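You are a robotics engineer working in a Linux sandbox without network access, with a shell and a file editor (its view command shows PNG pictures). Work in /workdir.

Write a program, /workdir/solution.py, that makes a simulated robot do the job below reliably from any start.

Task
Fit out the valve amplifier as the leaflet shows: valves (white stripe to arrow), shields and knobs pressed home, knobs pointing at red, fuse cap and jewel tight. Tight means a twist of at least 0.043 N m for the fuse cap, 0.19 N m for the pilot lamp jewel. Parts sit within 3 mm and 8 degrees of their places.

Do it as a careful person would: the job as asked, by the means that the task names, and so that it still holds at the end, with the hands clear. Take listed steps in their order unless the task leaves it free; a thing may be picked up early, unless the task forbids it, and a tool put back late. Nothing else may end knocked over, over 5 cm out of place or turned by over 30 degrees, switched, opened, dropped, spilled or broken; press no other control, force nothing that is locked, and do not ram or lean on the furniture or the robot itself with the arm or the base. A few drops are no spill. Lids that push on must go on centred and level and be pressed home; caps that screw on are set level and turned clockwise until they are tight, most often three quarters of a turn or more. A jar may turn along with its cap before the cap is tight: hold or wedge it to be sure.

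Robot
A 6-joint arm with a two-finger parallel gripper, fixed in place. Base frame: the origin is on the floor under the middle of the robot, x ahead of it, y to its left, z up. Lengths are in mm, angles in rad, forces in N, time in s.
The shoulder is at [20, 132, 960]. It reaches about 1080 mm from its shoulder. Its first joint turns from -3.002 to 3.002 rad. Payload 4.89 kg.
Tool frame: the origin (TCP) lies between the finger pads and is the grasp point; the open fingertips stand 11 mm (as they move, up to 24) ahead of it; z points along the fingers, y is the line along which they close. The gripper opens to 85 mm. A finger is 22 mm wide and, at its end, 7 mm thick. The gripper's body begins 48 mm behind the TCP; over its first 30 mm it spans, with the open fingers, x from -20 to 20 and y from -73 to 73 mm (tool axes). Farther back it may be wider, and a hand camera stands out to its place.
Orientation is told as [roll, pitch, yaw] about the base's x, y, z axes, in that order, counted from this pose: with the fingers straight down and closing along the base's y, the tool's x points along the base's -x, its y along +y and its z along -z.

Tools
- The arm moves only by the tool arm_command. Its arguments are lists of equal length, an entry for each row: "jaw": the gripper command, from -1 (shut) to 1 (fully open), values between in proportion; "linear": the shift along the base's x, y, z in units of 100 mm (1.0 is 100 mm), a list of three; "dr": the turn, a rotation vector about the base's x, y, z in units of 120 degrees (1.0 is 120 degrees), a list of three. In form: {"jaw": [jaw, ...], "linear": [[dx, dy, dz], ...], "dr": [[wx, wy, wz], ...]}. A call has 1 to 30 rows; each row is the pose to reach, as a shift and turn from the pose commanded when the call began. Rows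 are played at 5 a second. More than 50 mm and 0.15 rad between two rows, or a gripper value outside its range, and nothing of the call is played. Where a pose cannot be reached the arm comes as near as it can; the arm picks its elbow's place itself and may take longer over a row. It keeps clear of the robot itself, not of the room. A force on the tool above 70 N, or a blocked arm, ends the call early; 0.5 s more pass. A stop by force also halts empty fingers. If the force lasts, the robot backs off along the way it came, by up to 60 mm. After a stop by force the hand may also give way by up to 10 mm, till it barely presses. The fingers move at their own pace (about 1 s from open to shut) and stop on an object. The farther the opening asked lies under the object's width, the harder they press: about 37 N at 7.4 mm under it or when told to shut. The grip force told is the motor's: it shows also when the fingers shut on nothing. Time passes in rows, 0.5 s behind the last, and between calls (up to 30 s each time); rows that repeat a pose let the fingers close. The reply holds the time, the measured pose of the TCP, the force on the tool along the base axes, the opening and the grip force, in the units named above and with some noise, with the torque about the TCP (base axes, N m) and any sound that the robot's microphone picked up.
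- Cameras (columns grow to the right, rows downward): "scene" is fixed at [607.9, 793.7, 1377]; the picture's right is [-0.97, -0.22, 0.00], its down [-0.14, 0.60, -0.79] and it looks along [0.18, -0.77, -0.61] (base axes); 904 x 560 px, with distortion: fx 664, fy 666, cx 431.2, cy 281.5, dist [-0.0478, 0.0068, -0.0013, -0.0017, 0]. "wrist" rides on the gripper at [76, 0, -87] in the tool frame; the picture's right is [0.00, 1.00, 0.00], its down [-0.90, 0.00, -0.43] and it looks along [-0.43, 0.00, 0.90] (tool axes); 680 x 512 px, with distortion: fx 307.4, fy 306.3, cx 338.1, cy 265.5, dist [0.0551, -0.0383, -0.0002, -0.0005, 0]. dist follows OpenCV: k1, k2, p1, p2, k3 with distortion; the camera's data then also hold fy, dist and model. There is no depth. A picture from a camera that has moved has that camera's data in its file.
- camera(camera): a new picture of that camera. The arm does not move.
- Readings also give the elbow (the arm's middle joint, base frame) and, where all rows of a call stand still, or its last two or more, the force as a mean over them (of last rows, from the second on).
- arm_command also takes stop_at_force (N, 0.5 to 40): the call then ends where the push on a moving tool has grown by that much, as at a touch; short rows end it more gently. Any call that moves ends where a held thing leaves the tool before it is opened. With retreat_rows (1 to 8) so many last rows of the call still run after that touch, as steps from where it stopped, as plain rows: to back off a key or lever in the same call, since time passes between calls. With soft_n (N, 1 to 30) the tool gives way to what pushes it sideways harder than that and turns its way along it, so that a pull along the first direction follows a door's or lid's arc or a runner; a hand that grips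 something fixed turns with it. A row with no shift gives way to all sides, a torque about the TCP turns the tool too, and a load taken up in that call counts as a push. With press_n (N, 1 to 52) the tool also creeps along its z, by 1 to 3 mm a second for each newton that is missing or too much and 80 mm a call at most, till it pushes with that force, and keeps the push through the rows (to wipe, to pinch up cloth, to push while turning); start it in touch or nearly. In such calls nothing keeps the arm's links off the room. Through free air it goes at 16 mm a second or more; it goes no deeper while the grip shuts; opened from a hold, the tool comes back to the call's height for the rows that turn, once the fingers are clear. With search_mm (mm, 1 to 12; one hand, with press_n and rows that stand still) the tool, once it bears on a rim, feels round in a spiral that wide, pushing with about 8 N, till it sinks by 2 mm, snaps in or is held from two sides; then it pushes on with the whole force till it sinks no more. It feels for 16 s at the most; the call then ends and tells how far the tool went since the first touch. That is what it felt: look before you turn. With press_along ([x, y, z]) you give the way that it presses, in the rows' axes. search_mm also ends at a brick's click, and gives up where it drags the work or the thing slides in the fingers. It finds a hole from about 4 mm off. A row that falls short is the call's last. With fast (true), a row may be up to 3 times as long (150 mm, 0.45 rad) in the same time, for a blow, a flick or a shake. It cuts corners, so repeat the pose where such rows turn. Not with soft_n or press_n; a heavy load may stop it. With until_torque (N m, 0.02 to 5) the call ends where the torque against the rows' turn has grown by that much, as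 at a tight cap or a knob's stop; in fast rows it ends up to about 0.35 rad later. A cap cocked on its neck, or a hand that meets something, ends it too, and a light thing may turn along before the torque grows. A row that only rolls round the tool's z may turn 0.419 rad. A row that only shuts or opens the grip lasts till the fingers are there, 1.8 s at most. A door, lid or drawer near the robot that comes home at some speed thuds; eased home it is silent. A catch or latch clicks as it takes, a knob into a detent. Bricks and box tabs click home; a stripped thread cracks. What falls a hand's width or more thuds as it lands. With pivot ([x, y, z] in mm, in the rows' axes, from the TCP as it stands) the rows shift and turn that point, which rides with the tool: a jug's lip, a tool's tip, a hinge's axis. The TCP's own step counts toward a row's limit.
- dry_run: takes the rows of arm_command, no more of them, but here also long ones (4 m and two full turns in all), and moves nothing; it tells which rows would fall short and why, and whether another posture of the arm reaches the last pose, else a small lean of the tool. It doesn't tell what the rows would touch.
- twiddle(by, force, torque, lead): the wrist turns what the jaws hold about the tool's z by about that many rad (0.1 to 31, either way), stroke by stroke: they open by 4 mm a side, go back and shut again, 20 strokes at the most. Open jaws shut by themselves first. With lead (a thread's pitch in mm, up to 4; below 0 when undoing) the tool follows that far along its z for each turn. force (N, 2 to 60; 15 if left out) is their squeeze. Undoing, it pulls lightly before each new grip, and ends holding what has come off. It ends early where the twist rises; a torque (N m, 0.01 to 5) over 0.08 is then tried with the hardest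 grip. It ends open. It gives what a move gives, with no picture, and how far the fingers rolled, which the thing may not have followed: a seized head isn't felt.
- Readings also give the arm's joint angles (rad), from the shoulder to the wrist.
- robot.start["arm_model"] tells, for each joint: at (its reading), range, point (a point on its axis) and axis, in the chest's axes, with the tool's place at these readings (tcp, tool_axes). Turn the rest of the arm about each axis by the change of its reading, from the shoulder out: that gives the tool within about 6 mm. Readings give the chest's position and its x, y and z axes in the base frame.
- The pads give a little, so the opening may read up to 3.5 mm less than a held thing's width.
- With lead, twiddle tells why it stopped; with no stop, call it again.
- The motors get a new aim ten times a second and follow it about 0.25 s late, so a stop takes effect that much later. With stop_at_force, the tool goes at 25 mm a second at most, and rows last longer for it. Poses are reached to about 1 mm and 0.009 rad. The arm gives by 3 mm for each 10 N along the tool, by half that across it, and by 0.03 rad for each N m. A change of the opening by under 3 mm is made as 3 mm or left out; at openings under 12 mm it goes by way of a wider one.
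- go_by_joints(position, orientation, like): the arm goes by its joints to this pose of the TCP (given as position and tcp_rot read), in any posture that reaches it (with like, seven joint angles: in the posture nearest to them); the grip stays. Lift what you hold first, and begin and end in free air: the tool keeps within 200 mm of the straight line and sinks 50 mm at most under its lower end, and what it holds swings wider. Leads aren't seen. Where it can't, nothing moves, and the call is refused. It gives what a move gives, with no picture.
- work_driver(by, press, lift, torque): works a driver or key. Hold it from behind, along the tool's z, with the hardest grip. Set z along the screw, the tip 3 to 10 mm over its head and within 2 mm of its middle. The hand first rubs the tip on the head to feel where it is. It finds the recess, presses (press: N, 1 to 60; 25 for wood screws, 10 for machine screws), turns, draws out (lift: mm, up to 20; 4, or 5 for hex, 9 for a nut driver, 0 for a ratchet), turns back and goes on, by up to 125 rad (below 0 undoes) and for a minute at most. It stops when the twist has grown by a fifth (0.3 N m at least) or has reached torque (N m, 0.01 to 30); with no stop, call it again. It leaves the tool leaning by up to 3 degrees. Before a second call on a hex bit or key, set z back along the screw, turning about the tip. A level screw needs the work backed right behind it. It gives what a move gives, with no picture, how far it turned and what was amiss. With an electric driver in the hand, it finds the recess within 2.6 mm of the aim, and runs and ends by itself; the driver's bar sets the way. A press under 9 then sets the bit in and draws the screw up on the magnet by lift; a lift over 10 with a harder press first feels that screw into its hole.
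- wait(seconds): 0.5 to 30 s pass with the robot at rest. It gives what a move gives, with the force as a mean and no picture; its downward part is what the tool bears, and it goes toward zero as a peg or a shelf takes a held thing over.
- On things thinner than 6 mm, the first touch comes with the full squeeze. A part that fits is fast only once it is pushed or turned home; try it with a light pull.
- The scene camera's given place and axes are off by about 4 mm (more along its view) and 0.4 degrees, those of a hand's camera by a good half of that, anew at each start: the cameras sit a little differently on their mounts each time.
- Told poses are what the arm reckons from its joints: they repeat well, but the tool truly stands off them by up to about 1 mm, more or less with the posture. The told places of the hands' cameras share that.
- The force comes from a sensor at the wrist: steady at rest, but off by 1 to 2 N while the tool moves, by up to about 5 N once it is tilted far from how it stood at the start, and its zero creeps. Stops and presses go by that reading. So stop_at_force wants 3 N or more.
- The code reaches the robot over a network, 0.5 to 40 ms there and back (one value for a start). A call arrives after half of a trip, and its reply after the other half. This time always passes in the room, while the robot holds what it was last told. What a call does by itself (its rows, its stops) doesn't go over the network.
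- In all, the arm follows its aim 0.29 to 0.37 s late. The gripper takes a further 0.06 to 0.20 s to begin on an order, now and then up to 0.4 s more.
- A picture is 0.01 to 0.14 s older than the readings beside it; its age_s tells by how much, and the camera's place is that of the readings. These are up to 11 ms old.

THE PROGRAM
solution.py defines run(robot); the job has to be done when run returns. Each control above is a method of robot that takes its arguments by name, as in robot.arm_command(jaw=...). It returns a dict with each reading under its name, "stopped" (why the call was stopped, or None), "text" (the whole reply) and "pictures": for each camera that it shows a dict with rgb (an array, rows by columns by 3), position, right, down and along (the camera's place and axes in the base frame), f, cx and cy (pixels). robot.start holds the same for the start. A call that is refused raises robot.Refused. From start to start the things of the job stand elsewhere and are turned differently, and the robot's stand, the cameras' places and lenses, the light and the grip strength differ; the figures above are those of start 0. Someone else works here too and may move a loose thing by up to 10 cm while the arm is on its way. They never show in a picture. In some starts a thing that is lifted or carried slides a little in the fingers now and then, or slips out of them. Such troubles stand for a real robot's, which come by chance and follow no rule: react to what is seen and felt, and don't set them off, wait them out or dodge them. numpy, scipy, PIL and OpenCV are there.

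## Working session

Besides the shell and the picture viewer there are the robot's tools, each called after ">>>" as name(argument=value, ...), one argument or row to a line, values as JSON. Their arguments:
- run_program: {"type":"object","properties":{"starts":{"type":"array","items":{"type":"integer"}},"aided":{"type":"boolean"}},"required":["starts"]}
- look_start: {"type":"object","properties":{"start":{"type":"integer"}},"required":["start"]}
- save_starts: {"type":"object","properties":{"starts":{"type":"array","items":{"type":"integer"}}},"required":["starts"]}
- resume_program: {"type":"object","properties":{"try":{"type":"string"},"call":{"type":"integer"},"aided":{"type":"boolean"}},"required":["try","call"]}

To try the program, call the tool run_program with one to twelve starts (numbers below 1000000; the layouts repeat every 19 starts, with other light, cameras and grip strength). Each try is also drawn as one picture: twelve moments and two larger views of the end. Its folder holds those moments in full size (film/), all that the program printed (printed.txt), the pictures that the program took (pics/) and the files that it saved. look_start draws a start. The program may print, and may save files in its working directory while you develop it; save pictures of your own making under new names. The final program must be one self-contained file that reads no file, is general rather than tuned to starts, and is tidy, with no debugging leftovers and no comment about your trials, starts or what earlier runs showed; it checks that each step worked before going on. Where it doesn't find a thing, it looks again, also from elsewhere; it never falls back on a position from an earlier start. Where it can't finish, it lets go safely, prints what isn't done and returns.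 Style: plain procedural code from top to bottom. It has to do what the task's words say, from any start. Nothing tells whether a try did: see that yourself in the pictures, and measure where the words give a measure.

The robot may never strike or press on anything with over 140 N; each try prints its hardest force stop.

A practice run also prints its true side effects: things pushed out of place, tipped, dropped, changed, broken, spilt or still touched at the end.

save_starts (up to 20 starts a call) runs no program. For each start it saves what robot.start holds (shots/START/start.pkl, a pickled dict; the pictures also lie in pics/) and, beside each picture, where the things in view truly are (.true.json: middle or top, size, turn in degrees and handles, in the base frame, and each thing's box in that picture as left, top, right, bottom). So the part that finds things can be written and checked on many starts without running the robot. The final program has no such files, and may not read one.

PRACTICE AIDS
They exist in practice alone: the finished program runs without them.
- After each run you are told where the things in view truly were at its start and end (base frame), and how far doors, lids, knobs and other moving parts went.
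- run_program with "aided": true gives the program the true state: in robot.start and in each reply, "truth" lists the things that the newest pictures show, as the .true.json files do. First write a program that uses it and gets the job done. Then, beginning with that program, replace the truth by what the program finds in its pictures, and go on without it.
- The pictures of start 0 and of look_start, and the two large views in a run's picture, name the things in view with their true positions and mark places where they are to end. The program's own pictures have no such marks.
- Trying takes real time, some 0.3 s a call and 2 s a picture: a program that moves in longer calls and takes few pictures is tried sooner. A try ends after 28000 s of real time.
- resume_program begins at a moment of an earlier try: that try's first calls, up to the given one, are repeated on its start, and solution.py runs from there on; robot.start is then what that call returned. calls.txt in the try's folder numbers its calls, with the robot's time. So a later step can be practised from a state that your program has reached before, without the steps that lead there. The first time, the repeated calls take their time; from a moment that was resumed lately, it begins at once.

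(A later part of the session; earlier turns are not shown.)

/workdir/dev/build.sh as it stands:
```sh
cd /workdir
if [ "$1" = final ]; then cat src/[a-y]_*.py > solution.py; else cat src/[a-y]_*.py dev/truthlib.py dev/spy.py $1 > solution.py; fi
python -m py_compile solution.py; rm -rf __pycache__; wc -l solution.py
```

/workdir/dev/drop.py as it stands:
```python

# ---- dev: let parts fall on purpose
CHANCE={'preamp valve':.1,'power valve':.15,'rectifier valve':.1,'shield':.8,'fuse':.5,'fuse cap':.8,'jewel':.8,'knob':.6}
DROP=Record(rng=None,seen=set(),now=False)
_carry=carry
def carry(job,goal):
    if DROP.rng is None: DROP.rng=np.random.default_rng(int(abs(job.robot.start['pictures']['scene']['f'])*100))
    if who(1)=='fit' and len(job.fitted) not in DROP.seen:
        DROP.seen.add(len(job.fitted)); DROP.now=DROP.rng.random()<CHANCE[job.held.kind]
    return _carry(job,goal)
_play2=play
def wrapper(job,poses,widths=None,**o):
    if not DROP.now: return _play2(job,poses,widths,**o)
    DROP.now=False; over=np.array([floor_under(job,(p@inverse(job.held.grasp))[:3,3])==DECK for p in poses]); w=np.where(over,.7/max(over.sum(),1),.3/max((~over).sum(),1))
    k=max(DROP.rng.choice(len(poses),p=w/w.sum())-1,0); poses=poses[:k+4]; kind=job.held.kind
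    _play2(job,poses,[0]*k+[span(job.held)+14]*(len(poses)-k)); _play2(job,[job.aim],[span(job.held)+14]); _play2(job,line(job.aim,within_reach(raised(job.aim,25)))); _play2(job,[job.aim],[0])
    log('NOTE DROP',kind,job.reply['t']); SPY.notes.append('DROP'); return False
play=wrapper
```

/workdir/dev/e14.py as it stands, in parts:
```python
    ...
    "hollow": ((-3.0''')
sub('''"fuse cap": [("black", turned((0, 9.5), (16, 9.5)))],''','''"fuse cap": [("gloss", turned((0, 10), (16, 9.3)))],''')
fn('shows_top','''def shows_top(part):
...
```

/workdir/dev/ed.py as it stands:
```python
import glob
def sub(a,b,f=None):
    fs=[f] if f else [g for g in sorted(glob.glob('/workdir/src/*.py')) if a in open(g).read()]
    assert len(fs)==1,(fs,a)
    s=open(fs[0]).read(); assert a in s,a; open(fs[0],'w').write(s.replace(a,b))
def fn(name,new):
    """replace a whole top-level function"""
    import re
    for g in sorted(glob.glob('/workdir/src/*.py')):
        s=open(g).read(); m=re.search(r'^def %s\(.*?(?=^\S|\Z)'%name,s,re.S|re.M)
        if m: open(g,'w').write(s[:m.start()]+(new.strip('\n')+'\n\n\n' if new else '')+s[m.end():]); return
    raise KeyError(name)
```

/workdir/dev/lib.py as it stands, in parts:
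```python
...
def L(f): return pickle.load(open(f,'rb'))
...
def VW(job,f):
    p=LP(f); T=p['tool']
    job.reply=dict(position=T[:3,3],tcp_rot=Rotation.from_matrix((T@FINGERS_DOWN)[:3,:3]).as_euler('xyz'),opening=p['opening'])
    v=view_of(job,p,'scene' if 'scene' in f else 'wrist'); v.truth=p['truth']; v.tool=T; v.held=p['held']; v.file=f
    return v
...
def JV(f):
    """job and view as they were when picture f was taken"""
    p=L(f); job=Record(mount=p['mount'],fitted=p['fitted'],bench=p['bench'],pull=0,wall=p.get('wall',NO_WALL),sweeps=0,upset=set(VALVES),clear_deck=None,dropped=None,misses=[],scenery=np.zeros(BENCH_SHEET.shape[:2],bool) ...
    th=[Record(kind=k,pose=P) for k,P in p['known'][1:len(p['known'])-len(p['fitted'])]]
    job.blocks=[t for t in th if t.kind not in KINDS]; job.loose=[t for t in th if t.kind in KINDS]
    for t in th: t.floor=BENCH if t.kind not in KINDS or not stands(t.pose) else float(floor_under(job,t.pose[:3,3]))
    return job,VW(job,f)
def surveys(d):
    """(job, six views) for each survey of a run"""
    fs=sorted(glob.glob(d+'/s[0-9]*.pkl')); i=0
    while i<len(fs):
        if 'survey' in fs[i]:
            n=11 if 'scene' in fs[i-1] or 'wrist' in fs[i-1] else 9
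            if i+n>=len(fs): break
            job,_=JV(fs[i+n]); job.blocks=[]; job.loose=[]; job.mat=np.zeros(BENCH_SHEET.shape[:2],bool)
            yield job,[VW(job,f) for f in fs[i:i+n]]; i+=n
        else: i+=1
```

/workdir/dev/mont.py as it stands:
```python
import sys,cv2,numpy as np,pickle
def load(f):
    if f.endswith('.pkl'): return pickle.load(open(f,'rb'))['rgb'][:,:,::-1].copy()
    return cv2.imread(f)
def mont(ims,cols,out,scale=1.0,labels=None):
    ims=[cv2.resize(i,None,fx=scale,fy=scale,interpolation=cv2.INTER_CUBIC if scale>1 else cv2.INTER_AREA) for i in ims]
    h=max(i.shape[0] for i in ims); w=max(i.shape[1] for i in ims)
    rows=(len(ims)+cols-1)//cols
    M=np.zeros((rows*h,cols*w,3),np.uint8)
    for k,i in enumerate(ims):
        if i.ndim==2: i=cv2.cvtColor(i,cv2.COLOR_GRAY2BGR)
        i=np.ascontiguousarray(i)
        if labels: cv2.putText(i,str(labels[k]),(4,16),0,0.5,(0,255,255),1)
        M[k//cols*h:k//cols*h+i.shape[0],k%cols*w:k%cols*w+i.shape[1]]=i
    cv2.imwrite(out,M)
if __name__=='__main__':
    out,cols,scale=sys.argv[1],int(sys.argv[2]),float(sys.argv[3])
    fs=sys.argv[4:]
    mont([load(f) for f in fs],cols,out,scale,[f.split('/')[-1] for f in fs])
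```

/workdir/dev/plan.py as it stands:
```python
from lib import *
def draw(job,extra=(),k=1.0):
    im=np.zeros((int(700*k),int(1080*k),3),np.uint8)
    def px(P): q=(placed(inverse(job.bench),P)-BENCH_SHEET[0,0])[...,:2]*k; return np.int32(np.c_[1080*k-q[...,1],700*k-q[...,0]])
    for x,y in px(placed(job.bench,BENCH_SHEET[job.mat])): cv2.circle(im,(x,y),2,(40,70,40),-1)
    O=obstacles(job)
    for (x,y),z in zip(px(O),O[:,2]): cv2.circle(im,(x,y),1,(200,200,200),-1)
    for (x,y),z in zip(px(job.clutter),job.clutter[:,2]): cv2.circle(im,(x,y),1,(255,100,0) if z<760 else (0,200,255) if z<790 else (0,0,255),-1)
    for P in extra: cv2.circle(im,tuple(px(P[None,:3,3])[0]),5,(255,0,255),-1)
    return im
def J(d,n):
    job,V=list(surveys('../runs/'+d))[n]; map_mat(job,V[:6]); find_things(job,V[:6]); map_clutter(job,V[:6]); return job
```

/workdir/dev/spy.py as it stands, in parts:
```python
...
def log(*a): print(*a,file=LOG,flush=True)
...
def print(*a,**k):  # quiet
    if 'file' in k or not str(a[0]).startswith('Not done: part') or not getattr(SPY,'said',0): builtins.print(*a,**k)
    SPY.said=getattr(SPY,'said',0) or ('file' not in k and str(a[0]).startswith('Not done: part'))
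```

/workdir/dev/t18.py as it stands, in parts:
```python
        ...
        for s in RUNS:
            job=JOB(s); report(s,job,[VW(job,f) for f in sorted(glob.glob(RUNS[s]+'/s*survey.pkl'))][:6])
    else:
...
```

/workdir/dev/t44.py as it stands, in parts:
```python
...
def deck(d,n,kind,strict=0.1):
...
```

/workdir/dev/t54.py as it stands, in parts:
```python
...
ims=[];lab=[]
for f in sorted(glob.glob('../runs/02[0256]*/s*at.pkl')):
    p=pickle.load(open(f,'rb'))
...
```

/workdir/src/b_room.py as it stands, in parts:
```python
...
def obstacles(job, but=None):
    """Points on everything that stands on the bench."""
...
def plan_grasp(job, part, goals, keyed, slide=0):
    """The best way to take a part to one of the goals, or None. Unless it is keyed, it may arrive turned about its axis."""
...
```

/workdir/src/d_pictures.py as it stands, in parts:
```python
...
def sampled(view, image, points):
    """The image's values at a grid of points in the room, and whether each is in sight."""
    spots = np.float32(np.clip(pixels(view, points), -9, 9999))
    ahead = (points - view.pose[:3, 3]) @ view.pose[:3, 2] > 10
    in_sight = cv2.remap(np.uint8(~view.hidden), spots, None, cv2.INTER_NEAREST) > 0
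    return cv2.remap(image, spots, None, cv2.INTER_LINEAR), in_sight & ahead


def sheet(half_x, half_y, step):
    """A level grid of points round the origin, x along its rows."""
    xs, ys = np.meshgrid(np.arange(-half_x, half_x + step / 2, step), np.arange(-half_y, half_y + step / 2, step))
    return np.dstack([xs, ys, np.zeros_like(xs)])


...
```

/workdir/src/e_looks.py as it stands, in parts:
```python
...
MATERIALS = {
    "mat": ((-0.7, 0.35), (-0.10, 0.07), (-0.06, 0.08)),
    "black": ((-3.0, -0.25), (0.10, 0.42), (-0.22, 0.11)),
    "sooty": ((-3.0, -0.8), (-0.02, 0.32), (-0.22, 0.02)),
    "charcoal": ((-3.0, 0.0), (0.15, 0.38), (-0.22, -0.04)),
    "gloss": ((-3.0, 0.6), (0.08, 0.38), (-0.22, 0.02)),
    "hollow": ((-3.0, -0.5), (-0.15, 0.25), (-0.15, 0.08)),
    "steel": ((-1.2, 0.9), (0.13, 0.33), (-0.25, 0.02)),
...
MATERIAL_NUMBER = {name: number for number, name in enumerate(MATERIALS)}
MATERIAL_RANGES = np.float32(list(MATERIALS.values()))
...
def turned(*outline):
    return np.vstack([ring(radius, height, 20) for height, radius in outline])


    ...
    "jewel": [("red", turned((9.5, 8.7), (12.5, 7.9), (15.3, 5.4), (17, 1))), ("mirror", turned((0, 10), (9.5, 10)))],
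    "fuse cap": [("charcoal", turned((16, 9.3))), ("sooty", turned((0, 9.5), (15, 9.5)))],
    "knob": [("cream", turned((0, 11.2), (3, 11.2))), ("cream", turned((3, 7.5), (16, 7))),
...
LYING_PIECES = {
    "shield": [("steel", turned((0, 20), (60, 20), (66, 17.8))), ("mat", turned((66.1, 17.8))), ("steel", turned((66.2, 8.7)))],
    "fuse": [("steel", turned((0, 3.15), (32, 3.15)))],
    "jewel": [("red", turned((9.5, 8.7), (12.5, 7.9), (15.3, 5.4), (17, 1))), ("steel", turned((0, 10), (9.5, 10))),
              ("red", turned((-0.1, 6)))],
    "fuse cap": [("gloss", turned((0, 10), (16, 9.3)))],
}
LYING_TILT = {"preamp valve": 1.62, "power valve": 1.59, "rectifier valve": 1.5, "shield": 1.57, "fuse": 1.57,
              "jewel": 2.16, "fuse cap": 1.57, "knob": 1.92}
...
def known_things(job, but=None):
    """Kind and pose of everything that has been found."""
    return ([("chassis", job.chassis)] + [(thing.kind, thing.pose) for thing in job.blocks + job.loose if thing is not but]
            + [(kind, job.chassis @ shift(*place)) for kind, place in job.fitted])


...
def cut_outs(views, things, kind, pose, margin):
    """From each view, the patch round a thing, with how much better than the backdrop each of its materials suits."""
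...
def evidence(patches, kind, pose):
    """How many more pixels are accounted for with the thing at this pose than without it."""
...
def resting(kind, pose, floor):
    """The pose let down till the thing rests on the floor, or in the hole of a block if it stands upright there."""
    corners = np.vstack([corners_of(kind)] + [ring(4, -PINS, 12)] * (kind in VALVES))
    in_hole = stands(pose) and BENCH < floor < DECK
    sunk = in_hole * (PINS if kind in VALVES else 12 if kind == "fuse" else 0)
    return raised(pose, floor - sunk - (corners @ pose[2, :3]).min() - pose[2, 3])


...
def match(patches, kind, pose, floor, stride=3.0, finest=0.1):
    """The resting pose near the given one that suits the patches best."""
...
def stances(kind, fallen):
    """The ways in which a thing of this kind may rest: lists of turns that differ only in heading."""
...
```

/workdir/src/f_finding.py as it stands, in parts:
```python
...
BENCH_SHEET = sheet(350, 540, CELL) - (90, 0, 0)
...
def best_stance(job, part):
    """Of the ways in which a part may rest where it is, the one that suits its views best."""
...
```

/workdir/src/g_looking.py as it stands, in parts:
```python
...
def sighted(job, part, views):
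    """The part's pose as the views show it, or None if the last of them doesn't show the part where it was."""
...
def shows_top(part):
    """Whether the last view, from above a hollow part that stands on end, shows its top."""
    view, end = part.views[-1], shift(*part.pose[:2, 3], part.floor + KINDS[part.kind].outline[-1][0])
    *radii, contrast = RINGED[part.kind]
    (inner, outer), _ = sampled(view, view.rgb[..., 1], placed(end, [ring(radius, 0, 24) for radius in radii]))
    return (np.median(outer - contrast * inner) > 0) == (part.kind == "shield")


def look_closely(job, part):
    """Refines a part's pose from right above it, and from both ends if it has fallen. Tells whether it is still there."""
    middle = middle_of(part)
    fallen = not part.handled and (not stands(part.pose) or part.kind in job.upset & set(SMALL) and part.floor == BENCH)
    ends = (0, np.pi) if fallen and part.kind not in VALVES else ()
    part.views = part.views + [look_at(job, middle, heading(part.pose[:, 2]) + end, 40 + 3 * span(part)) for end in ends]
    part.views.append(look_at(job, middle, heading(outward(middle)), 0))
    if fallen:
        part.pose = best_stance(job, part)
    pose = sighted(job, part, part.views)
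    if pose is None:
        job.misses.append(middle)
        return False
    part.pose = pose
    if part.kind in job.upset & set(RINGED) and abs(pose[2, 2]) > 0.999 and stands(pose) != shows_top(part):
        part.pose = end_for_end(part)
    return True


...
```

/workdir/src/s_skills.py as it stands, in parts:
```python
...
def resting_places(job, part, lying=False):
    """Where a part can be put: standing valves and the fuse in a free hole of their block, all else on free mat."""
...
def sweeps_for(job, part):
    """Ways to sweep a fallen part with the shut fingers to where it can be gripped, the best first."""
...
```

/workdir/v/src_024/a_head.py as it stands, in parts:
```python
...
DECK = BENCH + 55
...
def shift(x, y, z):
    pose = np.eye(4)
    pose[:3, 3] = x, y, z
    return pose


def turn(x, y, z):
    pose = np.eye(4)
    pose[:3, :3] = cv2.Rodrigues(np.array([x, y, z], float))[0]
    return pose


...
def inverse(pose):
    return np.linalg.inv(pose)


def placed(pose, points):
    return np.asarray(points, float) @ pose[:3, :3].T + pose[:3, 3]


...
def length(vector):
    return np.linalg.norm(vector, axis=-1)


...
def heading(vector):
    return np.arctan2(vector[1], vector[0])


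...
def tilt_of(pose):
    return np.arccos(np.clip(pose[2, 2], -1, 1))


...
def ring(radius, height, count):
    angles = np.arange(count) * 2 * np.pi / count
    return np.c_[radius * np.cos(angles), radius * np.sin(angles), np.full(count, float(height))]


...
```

```bash
cd /workdir/dev; export OMP_NUM_THREADS=1; cat > t55.py <<'E'
from lib import *
import lib
cases=[]
for d in sorted(glob.glob('../runs/02[0256]*')):
  fs=sorted(glob.glob(d+'/s[0-9]*.pkl')); n=0
  for i,f in enumerate(fs):
    if not f.endswith('at.pkl'): continue
    p=L(f)
    for t in p['truth'] or []:
        if t['name']=='fuse cap' and t['centre'][2]<760 and length((np.array(t['centre'])-p['position'])[:2])<15 and n<6:
            n+=1
            job,v=JV(f); part=[q for q in job.loose if q.kind=='fuse cap'][0]; job.mat=np.ones(BENCH_SHEET.shape[:2],bool); job.mat[0]=0
            part.views=[VW(job,g) for g in fs[i-2:i] if g.endswith('at.pkl')]+[v]
            k=i-len(part.views)
            if fs[k].endswith('survey.pkl'): part.views=[VW(job,g) for g in fs[k-8:k-2]]+part.views
            cases.append((f,job,part,t))
def both(job,part):
    middle = shift(0, 0, 8)
    patches, spot = cut_outs(part.views, known_things(job, part), part.kind, part.pose, 30), (part.pose @ middle)[:3, 3]
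    ends = [turn(0, 0, heading(part.pose[:, 2]) + half_turn) for half_turn in (0, np.pi)]
    e=[evidence(patches,part.kind,match(patches, part.kind, shift(*spot) @ end @ ways[0] @ inverse(middle), part.floor)) for end in ends for ways in stances(part.kind, True)]
    return max(e[1::2])/max(e[::2])
G=MATERIAL_NUMBER['gloss']
V=[(MATERIALS['black'],9.5,9.5),(((-3,.6),(.08,.38),(-.22,.02)),10,9.3),(((-3,.6),(.15,.38),(-.22,.02)),9.5,9.5),(((-3,.6),(.17,.38),(-.22,-.02)),9,9)]
for f,job,part,t in cases:
    r=[]
    for m,a,b in V:
        MATERIAL_RANGES[G]=m; LYING_PIECES['fuse cap']=[('gloss',turned((0,a),(16,b)))]; r.append(both(job,part))
    v=part.views[-1]; c=np.array(t['centre'],float); c[2]=756
    part.pose=match(cut_outs(part.views,known_things(job,part),part.kind,part.pose,12),part.kind,part.pose,part.floor,1.5,.08)
    c[:2]=placed(part.pose,(0,0,8))[:2]
    (a,o),_=sampled(v,v.rgb[...,1],c+np.array([ring(r,0,24) for r in (2,6)]))
    print(f[8:],len(part.views),'true',t.get('tilt'),np.array(r),'ratio %.2f even %.2f'%(np.median(o/a),np.log(o).std()))
E
python3 t55.py
```

```text
020_start33/s060at.pkl 1 true 0 [0.99 1.03 0.91 0.91] ratio 1.02 even 0.06
020_start41/s061at.pkl 1 true 0 [0.98 1.02 0.91 0.91] ratio 1.00 even 0.04
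020_start43/s046at.pkl 1 true 0 [0.96 0.99 0.91 0.92] ratio 1.04 even 0.05
020_start45/s016at.pkl 2 true 0 [0.97 1.02 0.91 0.91] ratio 1.02 even 0.05
020_start45/s067at.pkl 1 true 0 [0.99 1.03 0.91 0.91] ratio 0.99 even 0.06
020_start48/s016at.pkl 2 true 0 [0.84 1.05 0.9  0.92] ratio 0.98 even 0.04
020_start48/s065at.pkl 1 true 0 [1.01 1.05 0.92 0.92] ratio 1.02 even 0.05
020_start50/s050at.pkl 1 true 0 [1.01 1.04 0.92 0.92] ratio 1.01 even 0.06
020_start52/s056at.pkl 1 true 0 [1.01 1.04 0.92 0.91] ratio 1.00 even 0.06
020_start54/s043at.pkl 1 true 0 [0.96 1.02 0.91 0.92] ratio 0.99 even 0.03
020_start55/s056at.pkl 1 true 0 [0.96 1.04 0.92 0.92] ratio 1.00 even 0.04
020_start56/s048at.pkl 1 true 0 [1.   1.04 0.91 0.92] ratio 0.99 even 0.05
020_start56/s059at.pkl 7 true 0 [0.96 1.05 0.86 0.84] ratio 1.00 even 0.05
022_start59/s148at.pkl 1 true 0 [0.99 1.02 0.91 0.92] ratio 1.01 even 0.04
025_start76/s169at.pkl 1 true 0 [0.95 1.02 0.9  0.9 ] ratio 0.99 even 0.04
025_start78/s153at.pkl 1 true 0 [0.99 1.03 0.91 0.92] ratio 1.01 even 0.04
025_start78/s170at.pkl 9 true 0 [0.9  1.01 0.81 0.78] ratio 1.03 even 0.03
025_start78/s186at.pkl 9 true 0 [0.87 1.03 0.82 0.79] ratio 1.01 even 0.03
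025_start82/s113at.pkl 1 true 0 [0.98 1.   0.9  0.91] ratio 1.00 even 0.04
026_start62/s144at.pkl 1 true 0 [0.97 1.   0.91 0.92] ratio 1.02 even 0.04
026_start76/s147at.pkl 1 true 0 [0.93 1.03 0.9  0.9 ] ratio 0.99 even 0.04
026_start77/s113at.pkl 1 true 0 [1.   1.05 0.91 0.92] ratio 1.02 even 0.04
026_start77/s130at.pkl 9 true 0 [0.89 0.97 0.8  0.78] ratio 1.00 even 0.05
026_start82/s103at.pkl 1 true 0 [0.98 1.01 0.91 0.92] ratio 1.01 even 0.04
026_start82/s120at.pkl 9 true 180 [0.9  0.95 0.86 0.86] ratio 1.60 even 0.03
026_start82/s123at.pkl 1 true 180 [0.97 0.98 0.94 0.93] ratio 1.58 even 0.03
026_start82/s135at.pkl 9 true 180 [0.89 0.93 0.83 0.83] ratio 1.57 even 0.03
026_start82/s138at.pkl 1 true 180 [0.97 0.99 0.94 0.93] ratio 1.59 even 0.04
026_start82/s150at.pkl 9 true 180 [0.9  0.95 0.86 0.85] ratio 1.59 even 0.03
026_start91/s103at.pkl 2 true 0 [0.99 1.03 0.91 0.92] ratio 1.02 even 0.04
026_start91/s137at.pkl 1 true 0 [1.   1.04 0.91 0.92] ratio 1.00 even 0.05
026_start91/s154at.pkl 9 true 89 [1.   1.05 0.9  0.9 ] ratio 1.02 even 0.35
026_start91/s171at.pkl 9 true 89 [1.   1.06 0.9  0.9 ] ratio 1.01 even 0.34
026_start91/s187at.pkl 9 true 89 [1.   1.05 0.9  0.9 ] ratio 0.98 even 0.35
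026_start91/s204at.pkl 9 true 89 [1.02 1.08 0.92 0.92] ratio 1.02 even 0.35
```

```bash
cd /workdir/dev; export OMP_NUM_THREADS=1; cat > e15.py <<'E'
from ed import *
sub('''    "gloss": ((-3.0, 0.6), (0.08, 0.38), (-0.22, 0.02)),
''','')
sub('''"fuse cap": [("gloss", turned((0, 10), (16, 9.3)))],''','''"fuse cap": [("black", turned((0, 9.5), (16, 9.5)))],''')
sub('''def look_closely(job, part):''','''def by_its_ribs(cap):
    """The fuse cap's pose by the last view, from above: lying along its ribs if they show, else standing."""
    view, spot = cap.views[-1], shift(*placed(cap.pose, (0, 0, 8))[:2], cap.floor + 17)
    shade, _ = sampled(view, np.log(view.rgb[..., 1] + 10), placed(spot, sheet(5, 5, 0.5)))
    along_y, along_x = np.gradient(shade)
    ribs = np.mean((along_x + 1j * along_y) ** 2)
    stance = turn(0, 0, np.angle(-ribs) / 2) @ turn(0, LYING_TILT[cap.kind] * (abs(ribs) > 0.002), 0)
    return resting(cap.kind, spot @ stance @ shift(0, 0, -8), cap.floor)


def look_closely(job, part):''')
sub('''        part.pose = best_stance(job, part)
''','''        part.pose = best_stance(job, part)
    if fallen and part.kind == "fuse cap":
        part.pose = by_its_ribs(part)
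''')
E
python3 e15.py; python3 - <<'E'
s=open('t55.py').read(); s=s[:s.index('def both')]
s+='''
for f,job,part,t in cases:
    part.pose=best_stance(job,part)
    view, spot = part.views[-1], shift(*placed(part.pose, (0, 0, 8))[:2], part.floor + 17)
    shade, _ = sampled(view, np.log(view.rgb[..., 1] + 10), placed(spot, sheet(5, 5, 0.5))); y,x=np.gradient(shade); r=abs(np.mean((x+1j*y)**2))
    part.pose=by_its_ribs(part); h=np.degrees(heading(part.pose[:,2])); part.handled=False
    part.pose=sighted(job,part,part.views)
    print(f[8:],t.get('tilt'),'%.4f'%r,'t%.0f'%np.degrees(tilt_of(part.pose)),shows_top(part),*(('%.0f %.0f'%(h,np.degrees(heading(part.pose[:,2]))),t) if t.get('tilt')==89 else ()))
'''
open('t55.py','w').write(s)
E
python3 t55.py | cut -c1-220 | awk 'NR%2==0 || NR>22'
```

```text
020_start41/s061at.pkl 0 0.0000 t0 True
020_start45/s016at.pkl 0 0.0000 t0 True
020_start48/s016at.pkl 0 0.0000 t0 True
020_start50/s050at.pkl 0 0.0001 t0 True
020_start54/s043at.pkl 0 0.0000 t0 True
020_start56/s048at.pkl 0 0.0000 t0 True
022_start59/s148at.pkl 0 0.0000 t0 True
025_start78/s153at.pkl 0 0.0000 t0 True
025_start78/s186at.pkl 0 0.0001 t0 True
026_start62/s144at.pkl 0 0.0000 t0 True
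026_start77/s113at.pkl 0 0.0000 t0 True
026_start77/s130at.pkl 0 0.0001 t0 True
026_start82/s103at.pkl 0 0.0000 t0 True
026_start82/s120at.pkl 180 0.0008 t0 False
026_start82/s123at.pkl 180 0.0005 t0 False
026_start82/s135at.pkl 180 0.0008 t0 False
026_start82/s138at.pkl 180 0.0011 t0 False
026_start82/s150at.pkl 180 0.0003 t0 False
026_start91/s103at.pkl 0 0.0000 t0 True
026_start91/s137at.pkl 0 0.0000 t0 True
026_start91/s154at.pkl 89 0.0073 t90 True 30 30 {'name': 'fuse cap', 'centre': [660.0, -9.0, 749.0], 'size': [19.0, 19.0, 16.0], 'yaw': -62.0, 'tilt': 89, 'foot_top_z': [736.0, 763.0]}
026_start91/s171at.pkl 89 0.0075 t90 True 31 30 {'name': 'fuse cap', 'centre': [660.0, -10.0, 749.0], 'size': [19.0, 19.0, 16.0], 'yaw': -61.0, 'tilt': 89, 'foot_top_z': [736.0, 763.0]}
026_start91/s187at.pkl 89 0.0080 t90 False 35 32 {'name': 'fuse cap', 'centre': [652.0, -2.0, 749.0], 'size': [19.0, 19.0, 16.0], 'yaw': -57.0, 'tilt': 89, 'foot_top_z': [736.0, 763.0]}
026_start91/s204at.pkl 89 0.0080 t90 True 37 32 {'name': 'fuse cap', 'centre': [652.0, -3.0, 749.0], 'size': [19.0, 19.0, 16.0], 'yaw': -56.0, 'tilt': 89, 'foot_top_z': [736.0, 763.0]}
```

```bash
cd /workdir/dev; export OMP_NUM_THREADS=1; sed -n '655,668p' ../runs/026_start76/log.txt | cut -c1-160; cat t44.py | head -30
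```

```text
1140.7 travel<look_from 23  [869.5, 251.3, 974.8] e [0.4, 0.0, -0.2] 0.006 F [0.4, 0.6, -0.2] Tz -0.02 op 85.2 
PIC 149 watch
1146.4 travel<look_from 22  [847.5, 302.5, 984.9] e [0.8, -0.0, -0.1] 0.008 F [0.0, 0.3, 0.7] Tz 0.0 op 85.2 
PIC 150 watch
1149.3 travel<look_from 11  [836.6, 102.8, 984.7] e [0.3, 0.0, -0.3] 0.008 F [-0.2, 1.1, 0.6] Tz -0.01 op 85.2 
PIC 151 watch
1155.1 travel<look_from 22  [864.3, 151.4, 975.2] e [0.5, -0.0, 0.2] 0.006 F [0.0, 0.9, 0.7] Tz 0.01 op 85.2 
PIC 152 watch
>> watch_deck 0.3s 
NOTE deck [-0.1  2.7  1.   0.   0. ] 1.12
>> fallen_on_deck 0.7s (None, 'fuse cap [790.2 227.3 795. ] t0 err [-0.1  2.7  1.   0.   0. ]')
NOTE NOGRASP
>> relocate 1.0s (False, 3, None)
NOTE aside?
from plan import *
import lib
def deck(d,n,kind,strict=0.1):
    job,_=JV(f'../runs/{d}/s{n:03d}watch.pkl')
    W=sorted(glob.glob(f'../runs/{d}/s*watch.pkl')); i=W.index(f'../runs/{d}/s{n:03d}watch.pkl')
    def ld(fs):
        V=[]
        for f in fs: j,v=JV(f); v.deck=v.matrix@j.chassis[:,[0,1,3]]; V.append(v)
        return V
    k=i
    while k>0 and len(L(W[k-4])['fitted'])==len(job.fitted): k-=4
    job.clear_deck=ld(W[k:k+4]); V=ld(W[i:i+4]); p=fallen_on_deck(job,V,kind,strict)
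    T={(tuple(t['centre']),t['tilt']) for v in V for t in v.truth if TRUE_KIND.get(t['name'])==kind}
    print(d,n,kind,p and (middle_of(p),np.degrees(tilt_of(p.pose)).round(),round(p.evidence),p.area),T)
    return job,V,p
if __name__=='__main__':
    job,V,p=deck(sys.argv[1],int(sys.argv[2]),sys.argv[3])
    mont([np.uint8(v.rgb[...,::-1]).copy() for v in V]+[cv2.cvtColor(np.uint8(v.change*255),8) for v in V],4,'../v/a.png',.65)
```

```bash
cd /workdir/dev; export OMP_NUM_THREADS=1; cat > t56.py <<'E'
from t44 import *
job,V,p=deck('026_start76',149,'fuse cap',1)
print(placed(inverse(job.chassis),p.pose[:3,3]), len(sweeps_for(job,p)))
job.mat=np.ones(BENCH_SHEET.shape[:2],bool); job.mat[0]=0
# map over the deck: can a standing cap be taken (G), swept free (S), swept (s), or nothing (.)
pl=resting_places(job,p)[:1]
for y in range(80,-81,-16):
    row=''
    for x in range(-168,169,16):
        p.pose=job.chassis@shift(x,y,0); pts=obstacles(job,p); pts=pts[pts[:,2]>DECK+3]
        if length((pts-p.pose[:3,3])[:,:2]).min()<9: row+=' '; continue
        if plan_grasp(job,p,pl,False): row+='G'; continue
        s=sweeps_for(job,p); row+='S' if any(q.frees for q in s) else 's' if s else '.'
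    print('%4d'%y,row)
E
python3 t56.py
```

```text
026_start76 149 fuse cap (array([790.22, 227.26, 805.33]), np.float64(0.0), 1254, np.int64(1117)) {((790.0, 230.0, 804.0), 0)}
[22.27 67.38  0.  ] 0
  80 GGG  ss     sGG      s
  64 GGs   s     .Gs      s
  48 GGS  ...    .Ss      s
  32 Gss..........ss......s
  16 G  ..   ..  .s  ..   s
   0     .   .   .   ..   G
 -16 G  ..   ..  ..  ..   s
 -32 GGGssGGGssGGGGssssss.G
 -48 GGGGGGGGGGGGGGGGGss .G
 -64 GG GGG GGG GGG  GGG GG
 -80 GGGGGGGGGGGGGGGGGGGGGG
```

```bash
cd /workdir/dev; export OMP_NUM_THREADS=1; cat t18.py; (timeout 560 python3 t18.py old > /tmp/r_old.txt 2>&1 &) ; timeout 560 python3 t18.py 020 > /tmp/r_020.txt 2>&1; sleep 5; cut -c1-200 /tmp/r_020.txt; cut -c1-200 /tmp/r_old.txt
```

```text
from lib import *
def report(tag,job,V):
    T=sum([v.truth or [] for v in V],[]); C=[t for t in T if t['name']=='amplifier chassis']
    off=job.chassis[:3,3]-true_pose(C[-1])[:3,3] if C else 0
    t0=time.time(); out=[]; job.mat=np.zeros(BENCH_SHEET.shape[:2],bool); job.blocks=[]; job.loose=[]; map_mat(job,V); find_things(job,V)
    for th in job.blocks+job.loose:
        if not hasattr(th,'trust'): continue
        kind,P,a=th.kind,th.pose,th.trust; nm=kind[:3]+kind[-1]
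        c=placed(P,(0,2.7*(kind=='knob'),(KINDS[kind].outline[-1][0]-PINS*(kind in VALVES))/2)) if kind in KINDS else P[:3,3]
        t=min((t for t in T if TRUE_KIND.get(t['name'],t['name'])==kind),key=lambda t:length(c-t['centre']),default=dict(centre=c,tilt=0,yaw=0)); e=(c-off-t['centre'])[:2]
        if a<.5 or length(e)>2.5 or P[2,2]<.999: out.append(nm+' %.2f'%a+('[%.1f,%.1f]'%tuple(e) if length(e)>2.5 else '')+(' t%d/%d'%(np.degrees(np.arccos(P[2,2])),t['tilt']) if P[2,2]<.999 or t['tilt']>3 else ''))
    print(tag,'%.0fs'%(time.time()-t0),[k for k in PIECES if missing(job,k)],' | '.join(out),flush=True)
if __name__=='__main__':
  for a in sys.argv[1:]:
    if a=='old':
        for s in RUNS:
            job=JOB(s); report(s,job,[VW(job,f) for f in sorted(glob.glob(RUNS[s]+'/s*survey.pkl'))][:6])
    else:
        for d in sorted(glob.glob('../runs/'+a+'*')):
            for i,(job,V) in zip(range(3),surveys(d)): report(d[8:]+'.%d'%i,job,V[:6])
020_start33.0 14s [] valk 0.65[12.4,2.1] | fusk 0.91[12.9,2.1] | shid 0.84[12.2,3.2] | shid 0.83[12.8,3.2] | powe 0.65[13.1,2.5] | pree 0.60[12.8,2.2] | powe 0.59[16.0,-0.4] t91/91 | rece 0.57[11.7,2.
020_start33.1 15s [] fusk 0.65[-1.4,3.0] | powe 0.59[3.0,-2.6] t91/91
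020_start38.0 14s [] 
020_start38.1 12s [] 
020_start38.2 10s [] powe 0.32[3.2,209.0] t0/91
020_start41.0 12s [] powe 0.79 t91/91 | pree 0.53 t28/29
020_start41.1 9s [] shid 0.82[0.7,2.4] | shid 0.79[1.4,2.1] | powe 0.80 t91/91
020_start43.0 12s [] powe 0.62 t91/91
020_start43.1 3s ['jewel'] 
020_start43.2 3s ['jewel'] 
020_start45.0 13s [] powe 0.75 t91/91
020_start45.1 13s [] powe 0.75 t91/91 | pree 0.50
020_start45.2 4s [] 
020_start48.0 15s [] powe 0.71 t91/91 | rece 0.60 t85/86
020_start48.1 14s [] powe 0.66 t91/91
020_start49.0 16s [] pree 0.62 t92/93 | powe 0.62 t91/91
020_start50.0 16s [] powe 0.81 t91/91 | rece 0.54 t35/37 | pree 0.49 t54/55
020_start52.0 14s [] valk 0.64[12.6,2.3] | fusk 0.91[13.1,2.3] | shid 0.85[13.0,3.4] | shid 0.82[13.1,3.4] | powe 0.66[13.7,2.7] | pree 0.61[13.4,2.8] | powe 0.60[15.9,-1.4] t91/91 | rece 0.56[12.2,3.
020_start52.1 15s [] powe 0.64 t91/91
020_start54.0 16s [] powe 0.79 t91/93
020_start55.0 16s [] powe 0.77 t91/91
020_start55.1 13s [] powe 0.82 t91/93
020_start55.2 4s ['jewel'] 
020_start56.0 16s [] powe 0.70 t91/91
020_start56.1 5s [] 
0 14s [] 
1 15s [] powe 0.65 t91/91
10 15s [] powe 0.74 t91/91 | rece 0.59 t85/86
11 15s [] pree 0.64 t92/93 | powe 0.63 t91/91
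12 14s [] fusk 0.62[-2.8,1.2] | powe 0.81 t91/91 | rece 0.54 t35/37 | pree 0.50 t54/55
14 12s [] powe 0.59[3.7,-2.1] t91/91
2 12s [] powe 0.71 t91/91
3 12s [] powe 0.79 t91/91 | pree 0.54 t29/29
6 13s [] powe 0.68 t91/91
8 14s [] powe 0.68 t91/91
```

```bash
cd /workdir/dev; export OMP_NUM_THREADS=1; (timeout 560 python3 t18.py 011 014 > /tmp/r_a.txt 2>&1 &) ; timeout 560 python3 t18.py 026 025 > /tmp/r_b.txt 2>&1; sleep 5; cut -c1-130 /tmp/r_a.txt; cut -c1-130 /tmp/r_b.txt
```

```text
011_start10.0 17s [] powe 0.74 t91/91 | rece 0.62 t85/86
011_start10.1 15s [] powe 0.76 t91/91
011_start11.0 15s [] pree 0.64 t92/93 | powe 0.63 t91/91
011_start11.1 18s [] pree 0.67 t92/93 | powe 0.61 t91/91
011_start11.2 15s [] powe 0.68 t91/91 | pree 0.64 t92/93
011_start12.0 17s [] powe 0.81 t91/91 | rece 0.55 t34/37 | pree 0.51 t52/55
011_start2.0 15s [] powe 0.72 t91/91
011_start2.1 4s [] 
011_start3.0 13s [] powe 0.79 t91/91 | pree 0.55 t28/29
011_start6.0 13s [] powe 0.66 t91/91
011_start7.0 14s [] powe 0.71 t91/91
011_start7.1 13s [] powe 0.74 t91/91
014_start23.0 14s [] pree 0.50
014_start24.0 13s [] powe 0.60 t91/91
014_start24.1 13s [] powe 0.73 t91/91
014_start24.2 12s [] powe 0.77 t91/91
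014_start26.0 14s [] powe 0.72 t91/91
014_start26.1 14s [] powe 0.74 t91/91
014_start26.2 4s [] jewl 0.32 t0/124
014_start27.0 15s [] powe 0.70 t91/91
014_start30.0 17s [] pree 0.64 t92/93 | powe 0.63 t91/91
014_start30.1 15s [] shid 0.76[-1.6,2.3] | pree 0.52 t92/93
014_start30.2 14s [] rece 0.50 | pree 0.48 | jewl 0.82[1.1,2.8]
014_start32.0 13s [] shid 0.82[-1.4,2.2] | powe 0.60 t91/91
014_start32.1 4s [] 
014_start33.0 12s [] valk 0.65[11.8,2.2] | fusk 0.91[12.1,2.0] | shid 0.84[11.6,3.8] | shid 0.84[11.4,3.4] | powe 0.65[12.5,2.7] |
014_start33.1 12s [] fusk 0.66[-2.3,2.8] | powe 0.61[2.9,-2.6] t91/91
014_start33.2 10s [] powe 0.59[3.3,-3.8] t91/91 | powe 0.40[90.0,70.0] t0/91
014_start34.0 12s [] powe 0.63 t91/91
014_start35.0 13s [] powe 0.79 t91/93
014_start35.1 11s [] powe 0.81 t91/93
014_start35.2 11s [] powe 0.38 t91/116
014_start36.0 13s [] powe 0.79 t91/91
014_start36.1 11s [] powe 0.78 t91/93
014_start36.2 13s [] powe 0.76 t91/93
014_start37.0 15s [] powe 0.70 t91/91
014_start37.1 12s [] powe 0.73 t91/91
014_start37.2 12s ['power valve'] powe 0.68 t91/91
014_start47.0 15s [] powe 0.80[-1.4,-2.2] t91/91
014_start47.1 14s [] powe 0.79 t91/91
026_start57.0 14s [] 
026_start57.1 12s [] shid 0.85[-1.9,2.2]
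026_start57.2 12s [] shid 0.36[-8.6,3.2] t0/90
026_start62.0 14s [] powe 0.60[-0.3,-2.6] t91/91
026_start62.1 15s [] pree 0.69 t92/93 | powe 0.61 t91/91
026_start62.2 13s [] powe 0.63 t91/91
026_start76.0 15s [] shid 0.82[-1.4,2.1]
026_start76.1 13s ['shield'] shid 0.75[-0.6,2.6]
026_start76.2 10s ['shield'] 
026_start77.0 13s [] powe 0.63 t91/91
026_start77.1 10s [] shid 0.41[-7.1,18.0] t0/90 | powe 0.64 t91/91
026_start77.2 10s [] powe 0.64 t91/91
026_start80.0 13s [] 
026_start80.1 13s [] pree 0.64 t92/93
026_start80.2 11s [] shid 0.33[-20.8,0.1] t0/90
026_start82.0 15s [] powe 0.66 t91/91
026_start82.1 14s [] powe 0.68 t91/91
026_start82.2 4s [] 
026_start89.0 14s [] powe 0.62 t91/91
026_start89.1 14s [] powe 0.63 t91/91 | pree 0.59 t92/96
026_start89.2 11s [] shid 0.39[-5.0,7.0] t0/90 | powe 0.59 t91/91
026_start91.0 16s [] powe 0.62 t91/91
026_start91.1 16s [] pree 0.74 t92/93 | powe 0.57[3.9,-2.3] t91/91
026_start91.2 10s ['shield'] powe 0.58[2.3,-2.2] t91/91
025_start76.0 12s [] 
025_start76.1 10s [] shid 0.58[-21.2,12.0] t0/90
025_start76.2 10s [] shid 0.45[-18.4,3.0] t0/90
025_start77.0 12s [] powe 0.62 t91/91
025_start77.1 10s [] shid 0.40[-7.7,16.0] t0/90 | powe 0.64 t91/91
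025_start77.2 10s [] powe 0.64 t91/91
025_start78.0 12s [] powe 0.72 t91/91
025_start78.1 12s [] shid 0.33[-16.1,-8.5] t0/90 | powe 0.72 t91/91
025_start78.2 10s [] powe 0.66 t91/93
025_start80.0 13s [] 
025_start80.1 12s [] pree 0.64 t92/93
025_start80.2 11s [] shid 0.37[-19.5,10.6] t0/90
025_start82.0 16s [] powe 0.66 t91/91
025_start82.1 14s [] powe 0.67 t91/91
025_start82.2 13s [] shid 0.34[0.4,3.9] t0/90 | powe 0.65 t91/91
025_start89.0 15s [] shid 0.83[-2.2,2.5] | powe 0.62 t91/91
025_start89.1 15s [] shid 0.80[-2.3,2.3] | pree 0.76 t92/96 | powe 0.63 t91/91 | jewl 0.85[-1.2,2.5]
025_start89.2 15s [] shid 0.81[-1.1,2.7] | pree 0.75 t92/96 | powe 0.58[0.5,3.3] t91/91
025_start91.0 16s [] powe 0.62 t91/91
```

```bash
cd /workdir; sed -i "s/^CHANCE=.*/CHANCE={'preamp valve':.05,'power valve':.05,'rectifier valve':.05,'shield':.15,'fuse':.85,'fuse cap':.85,'jewel':.6,'knob':.4}/" dev/drop.py; sh dev/build.sh dev/drop.py; python3 -c "import solution"
```

```text
1831 solution.py
```

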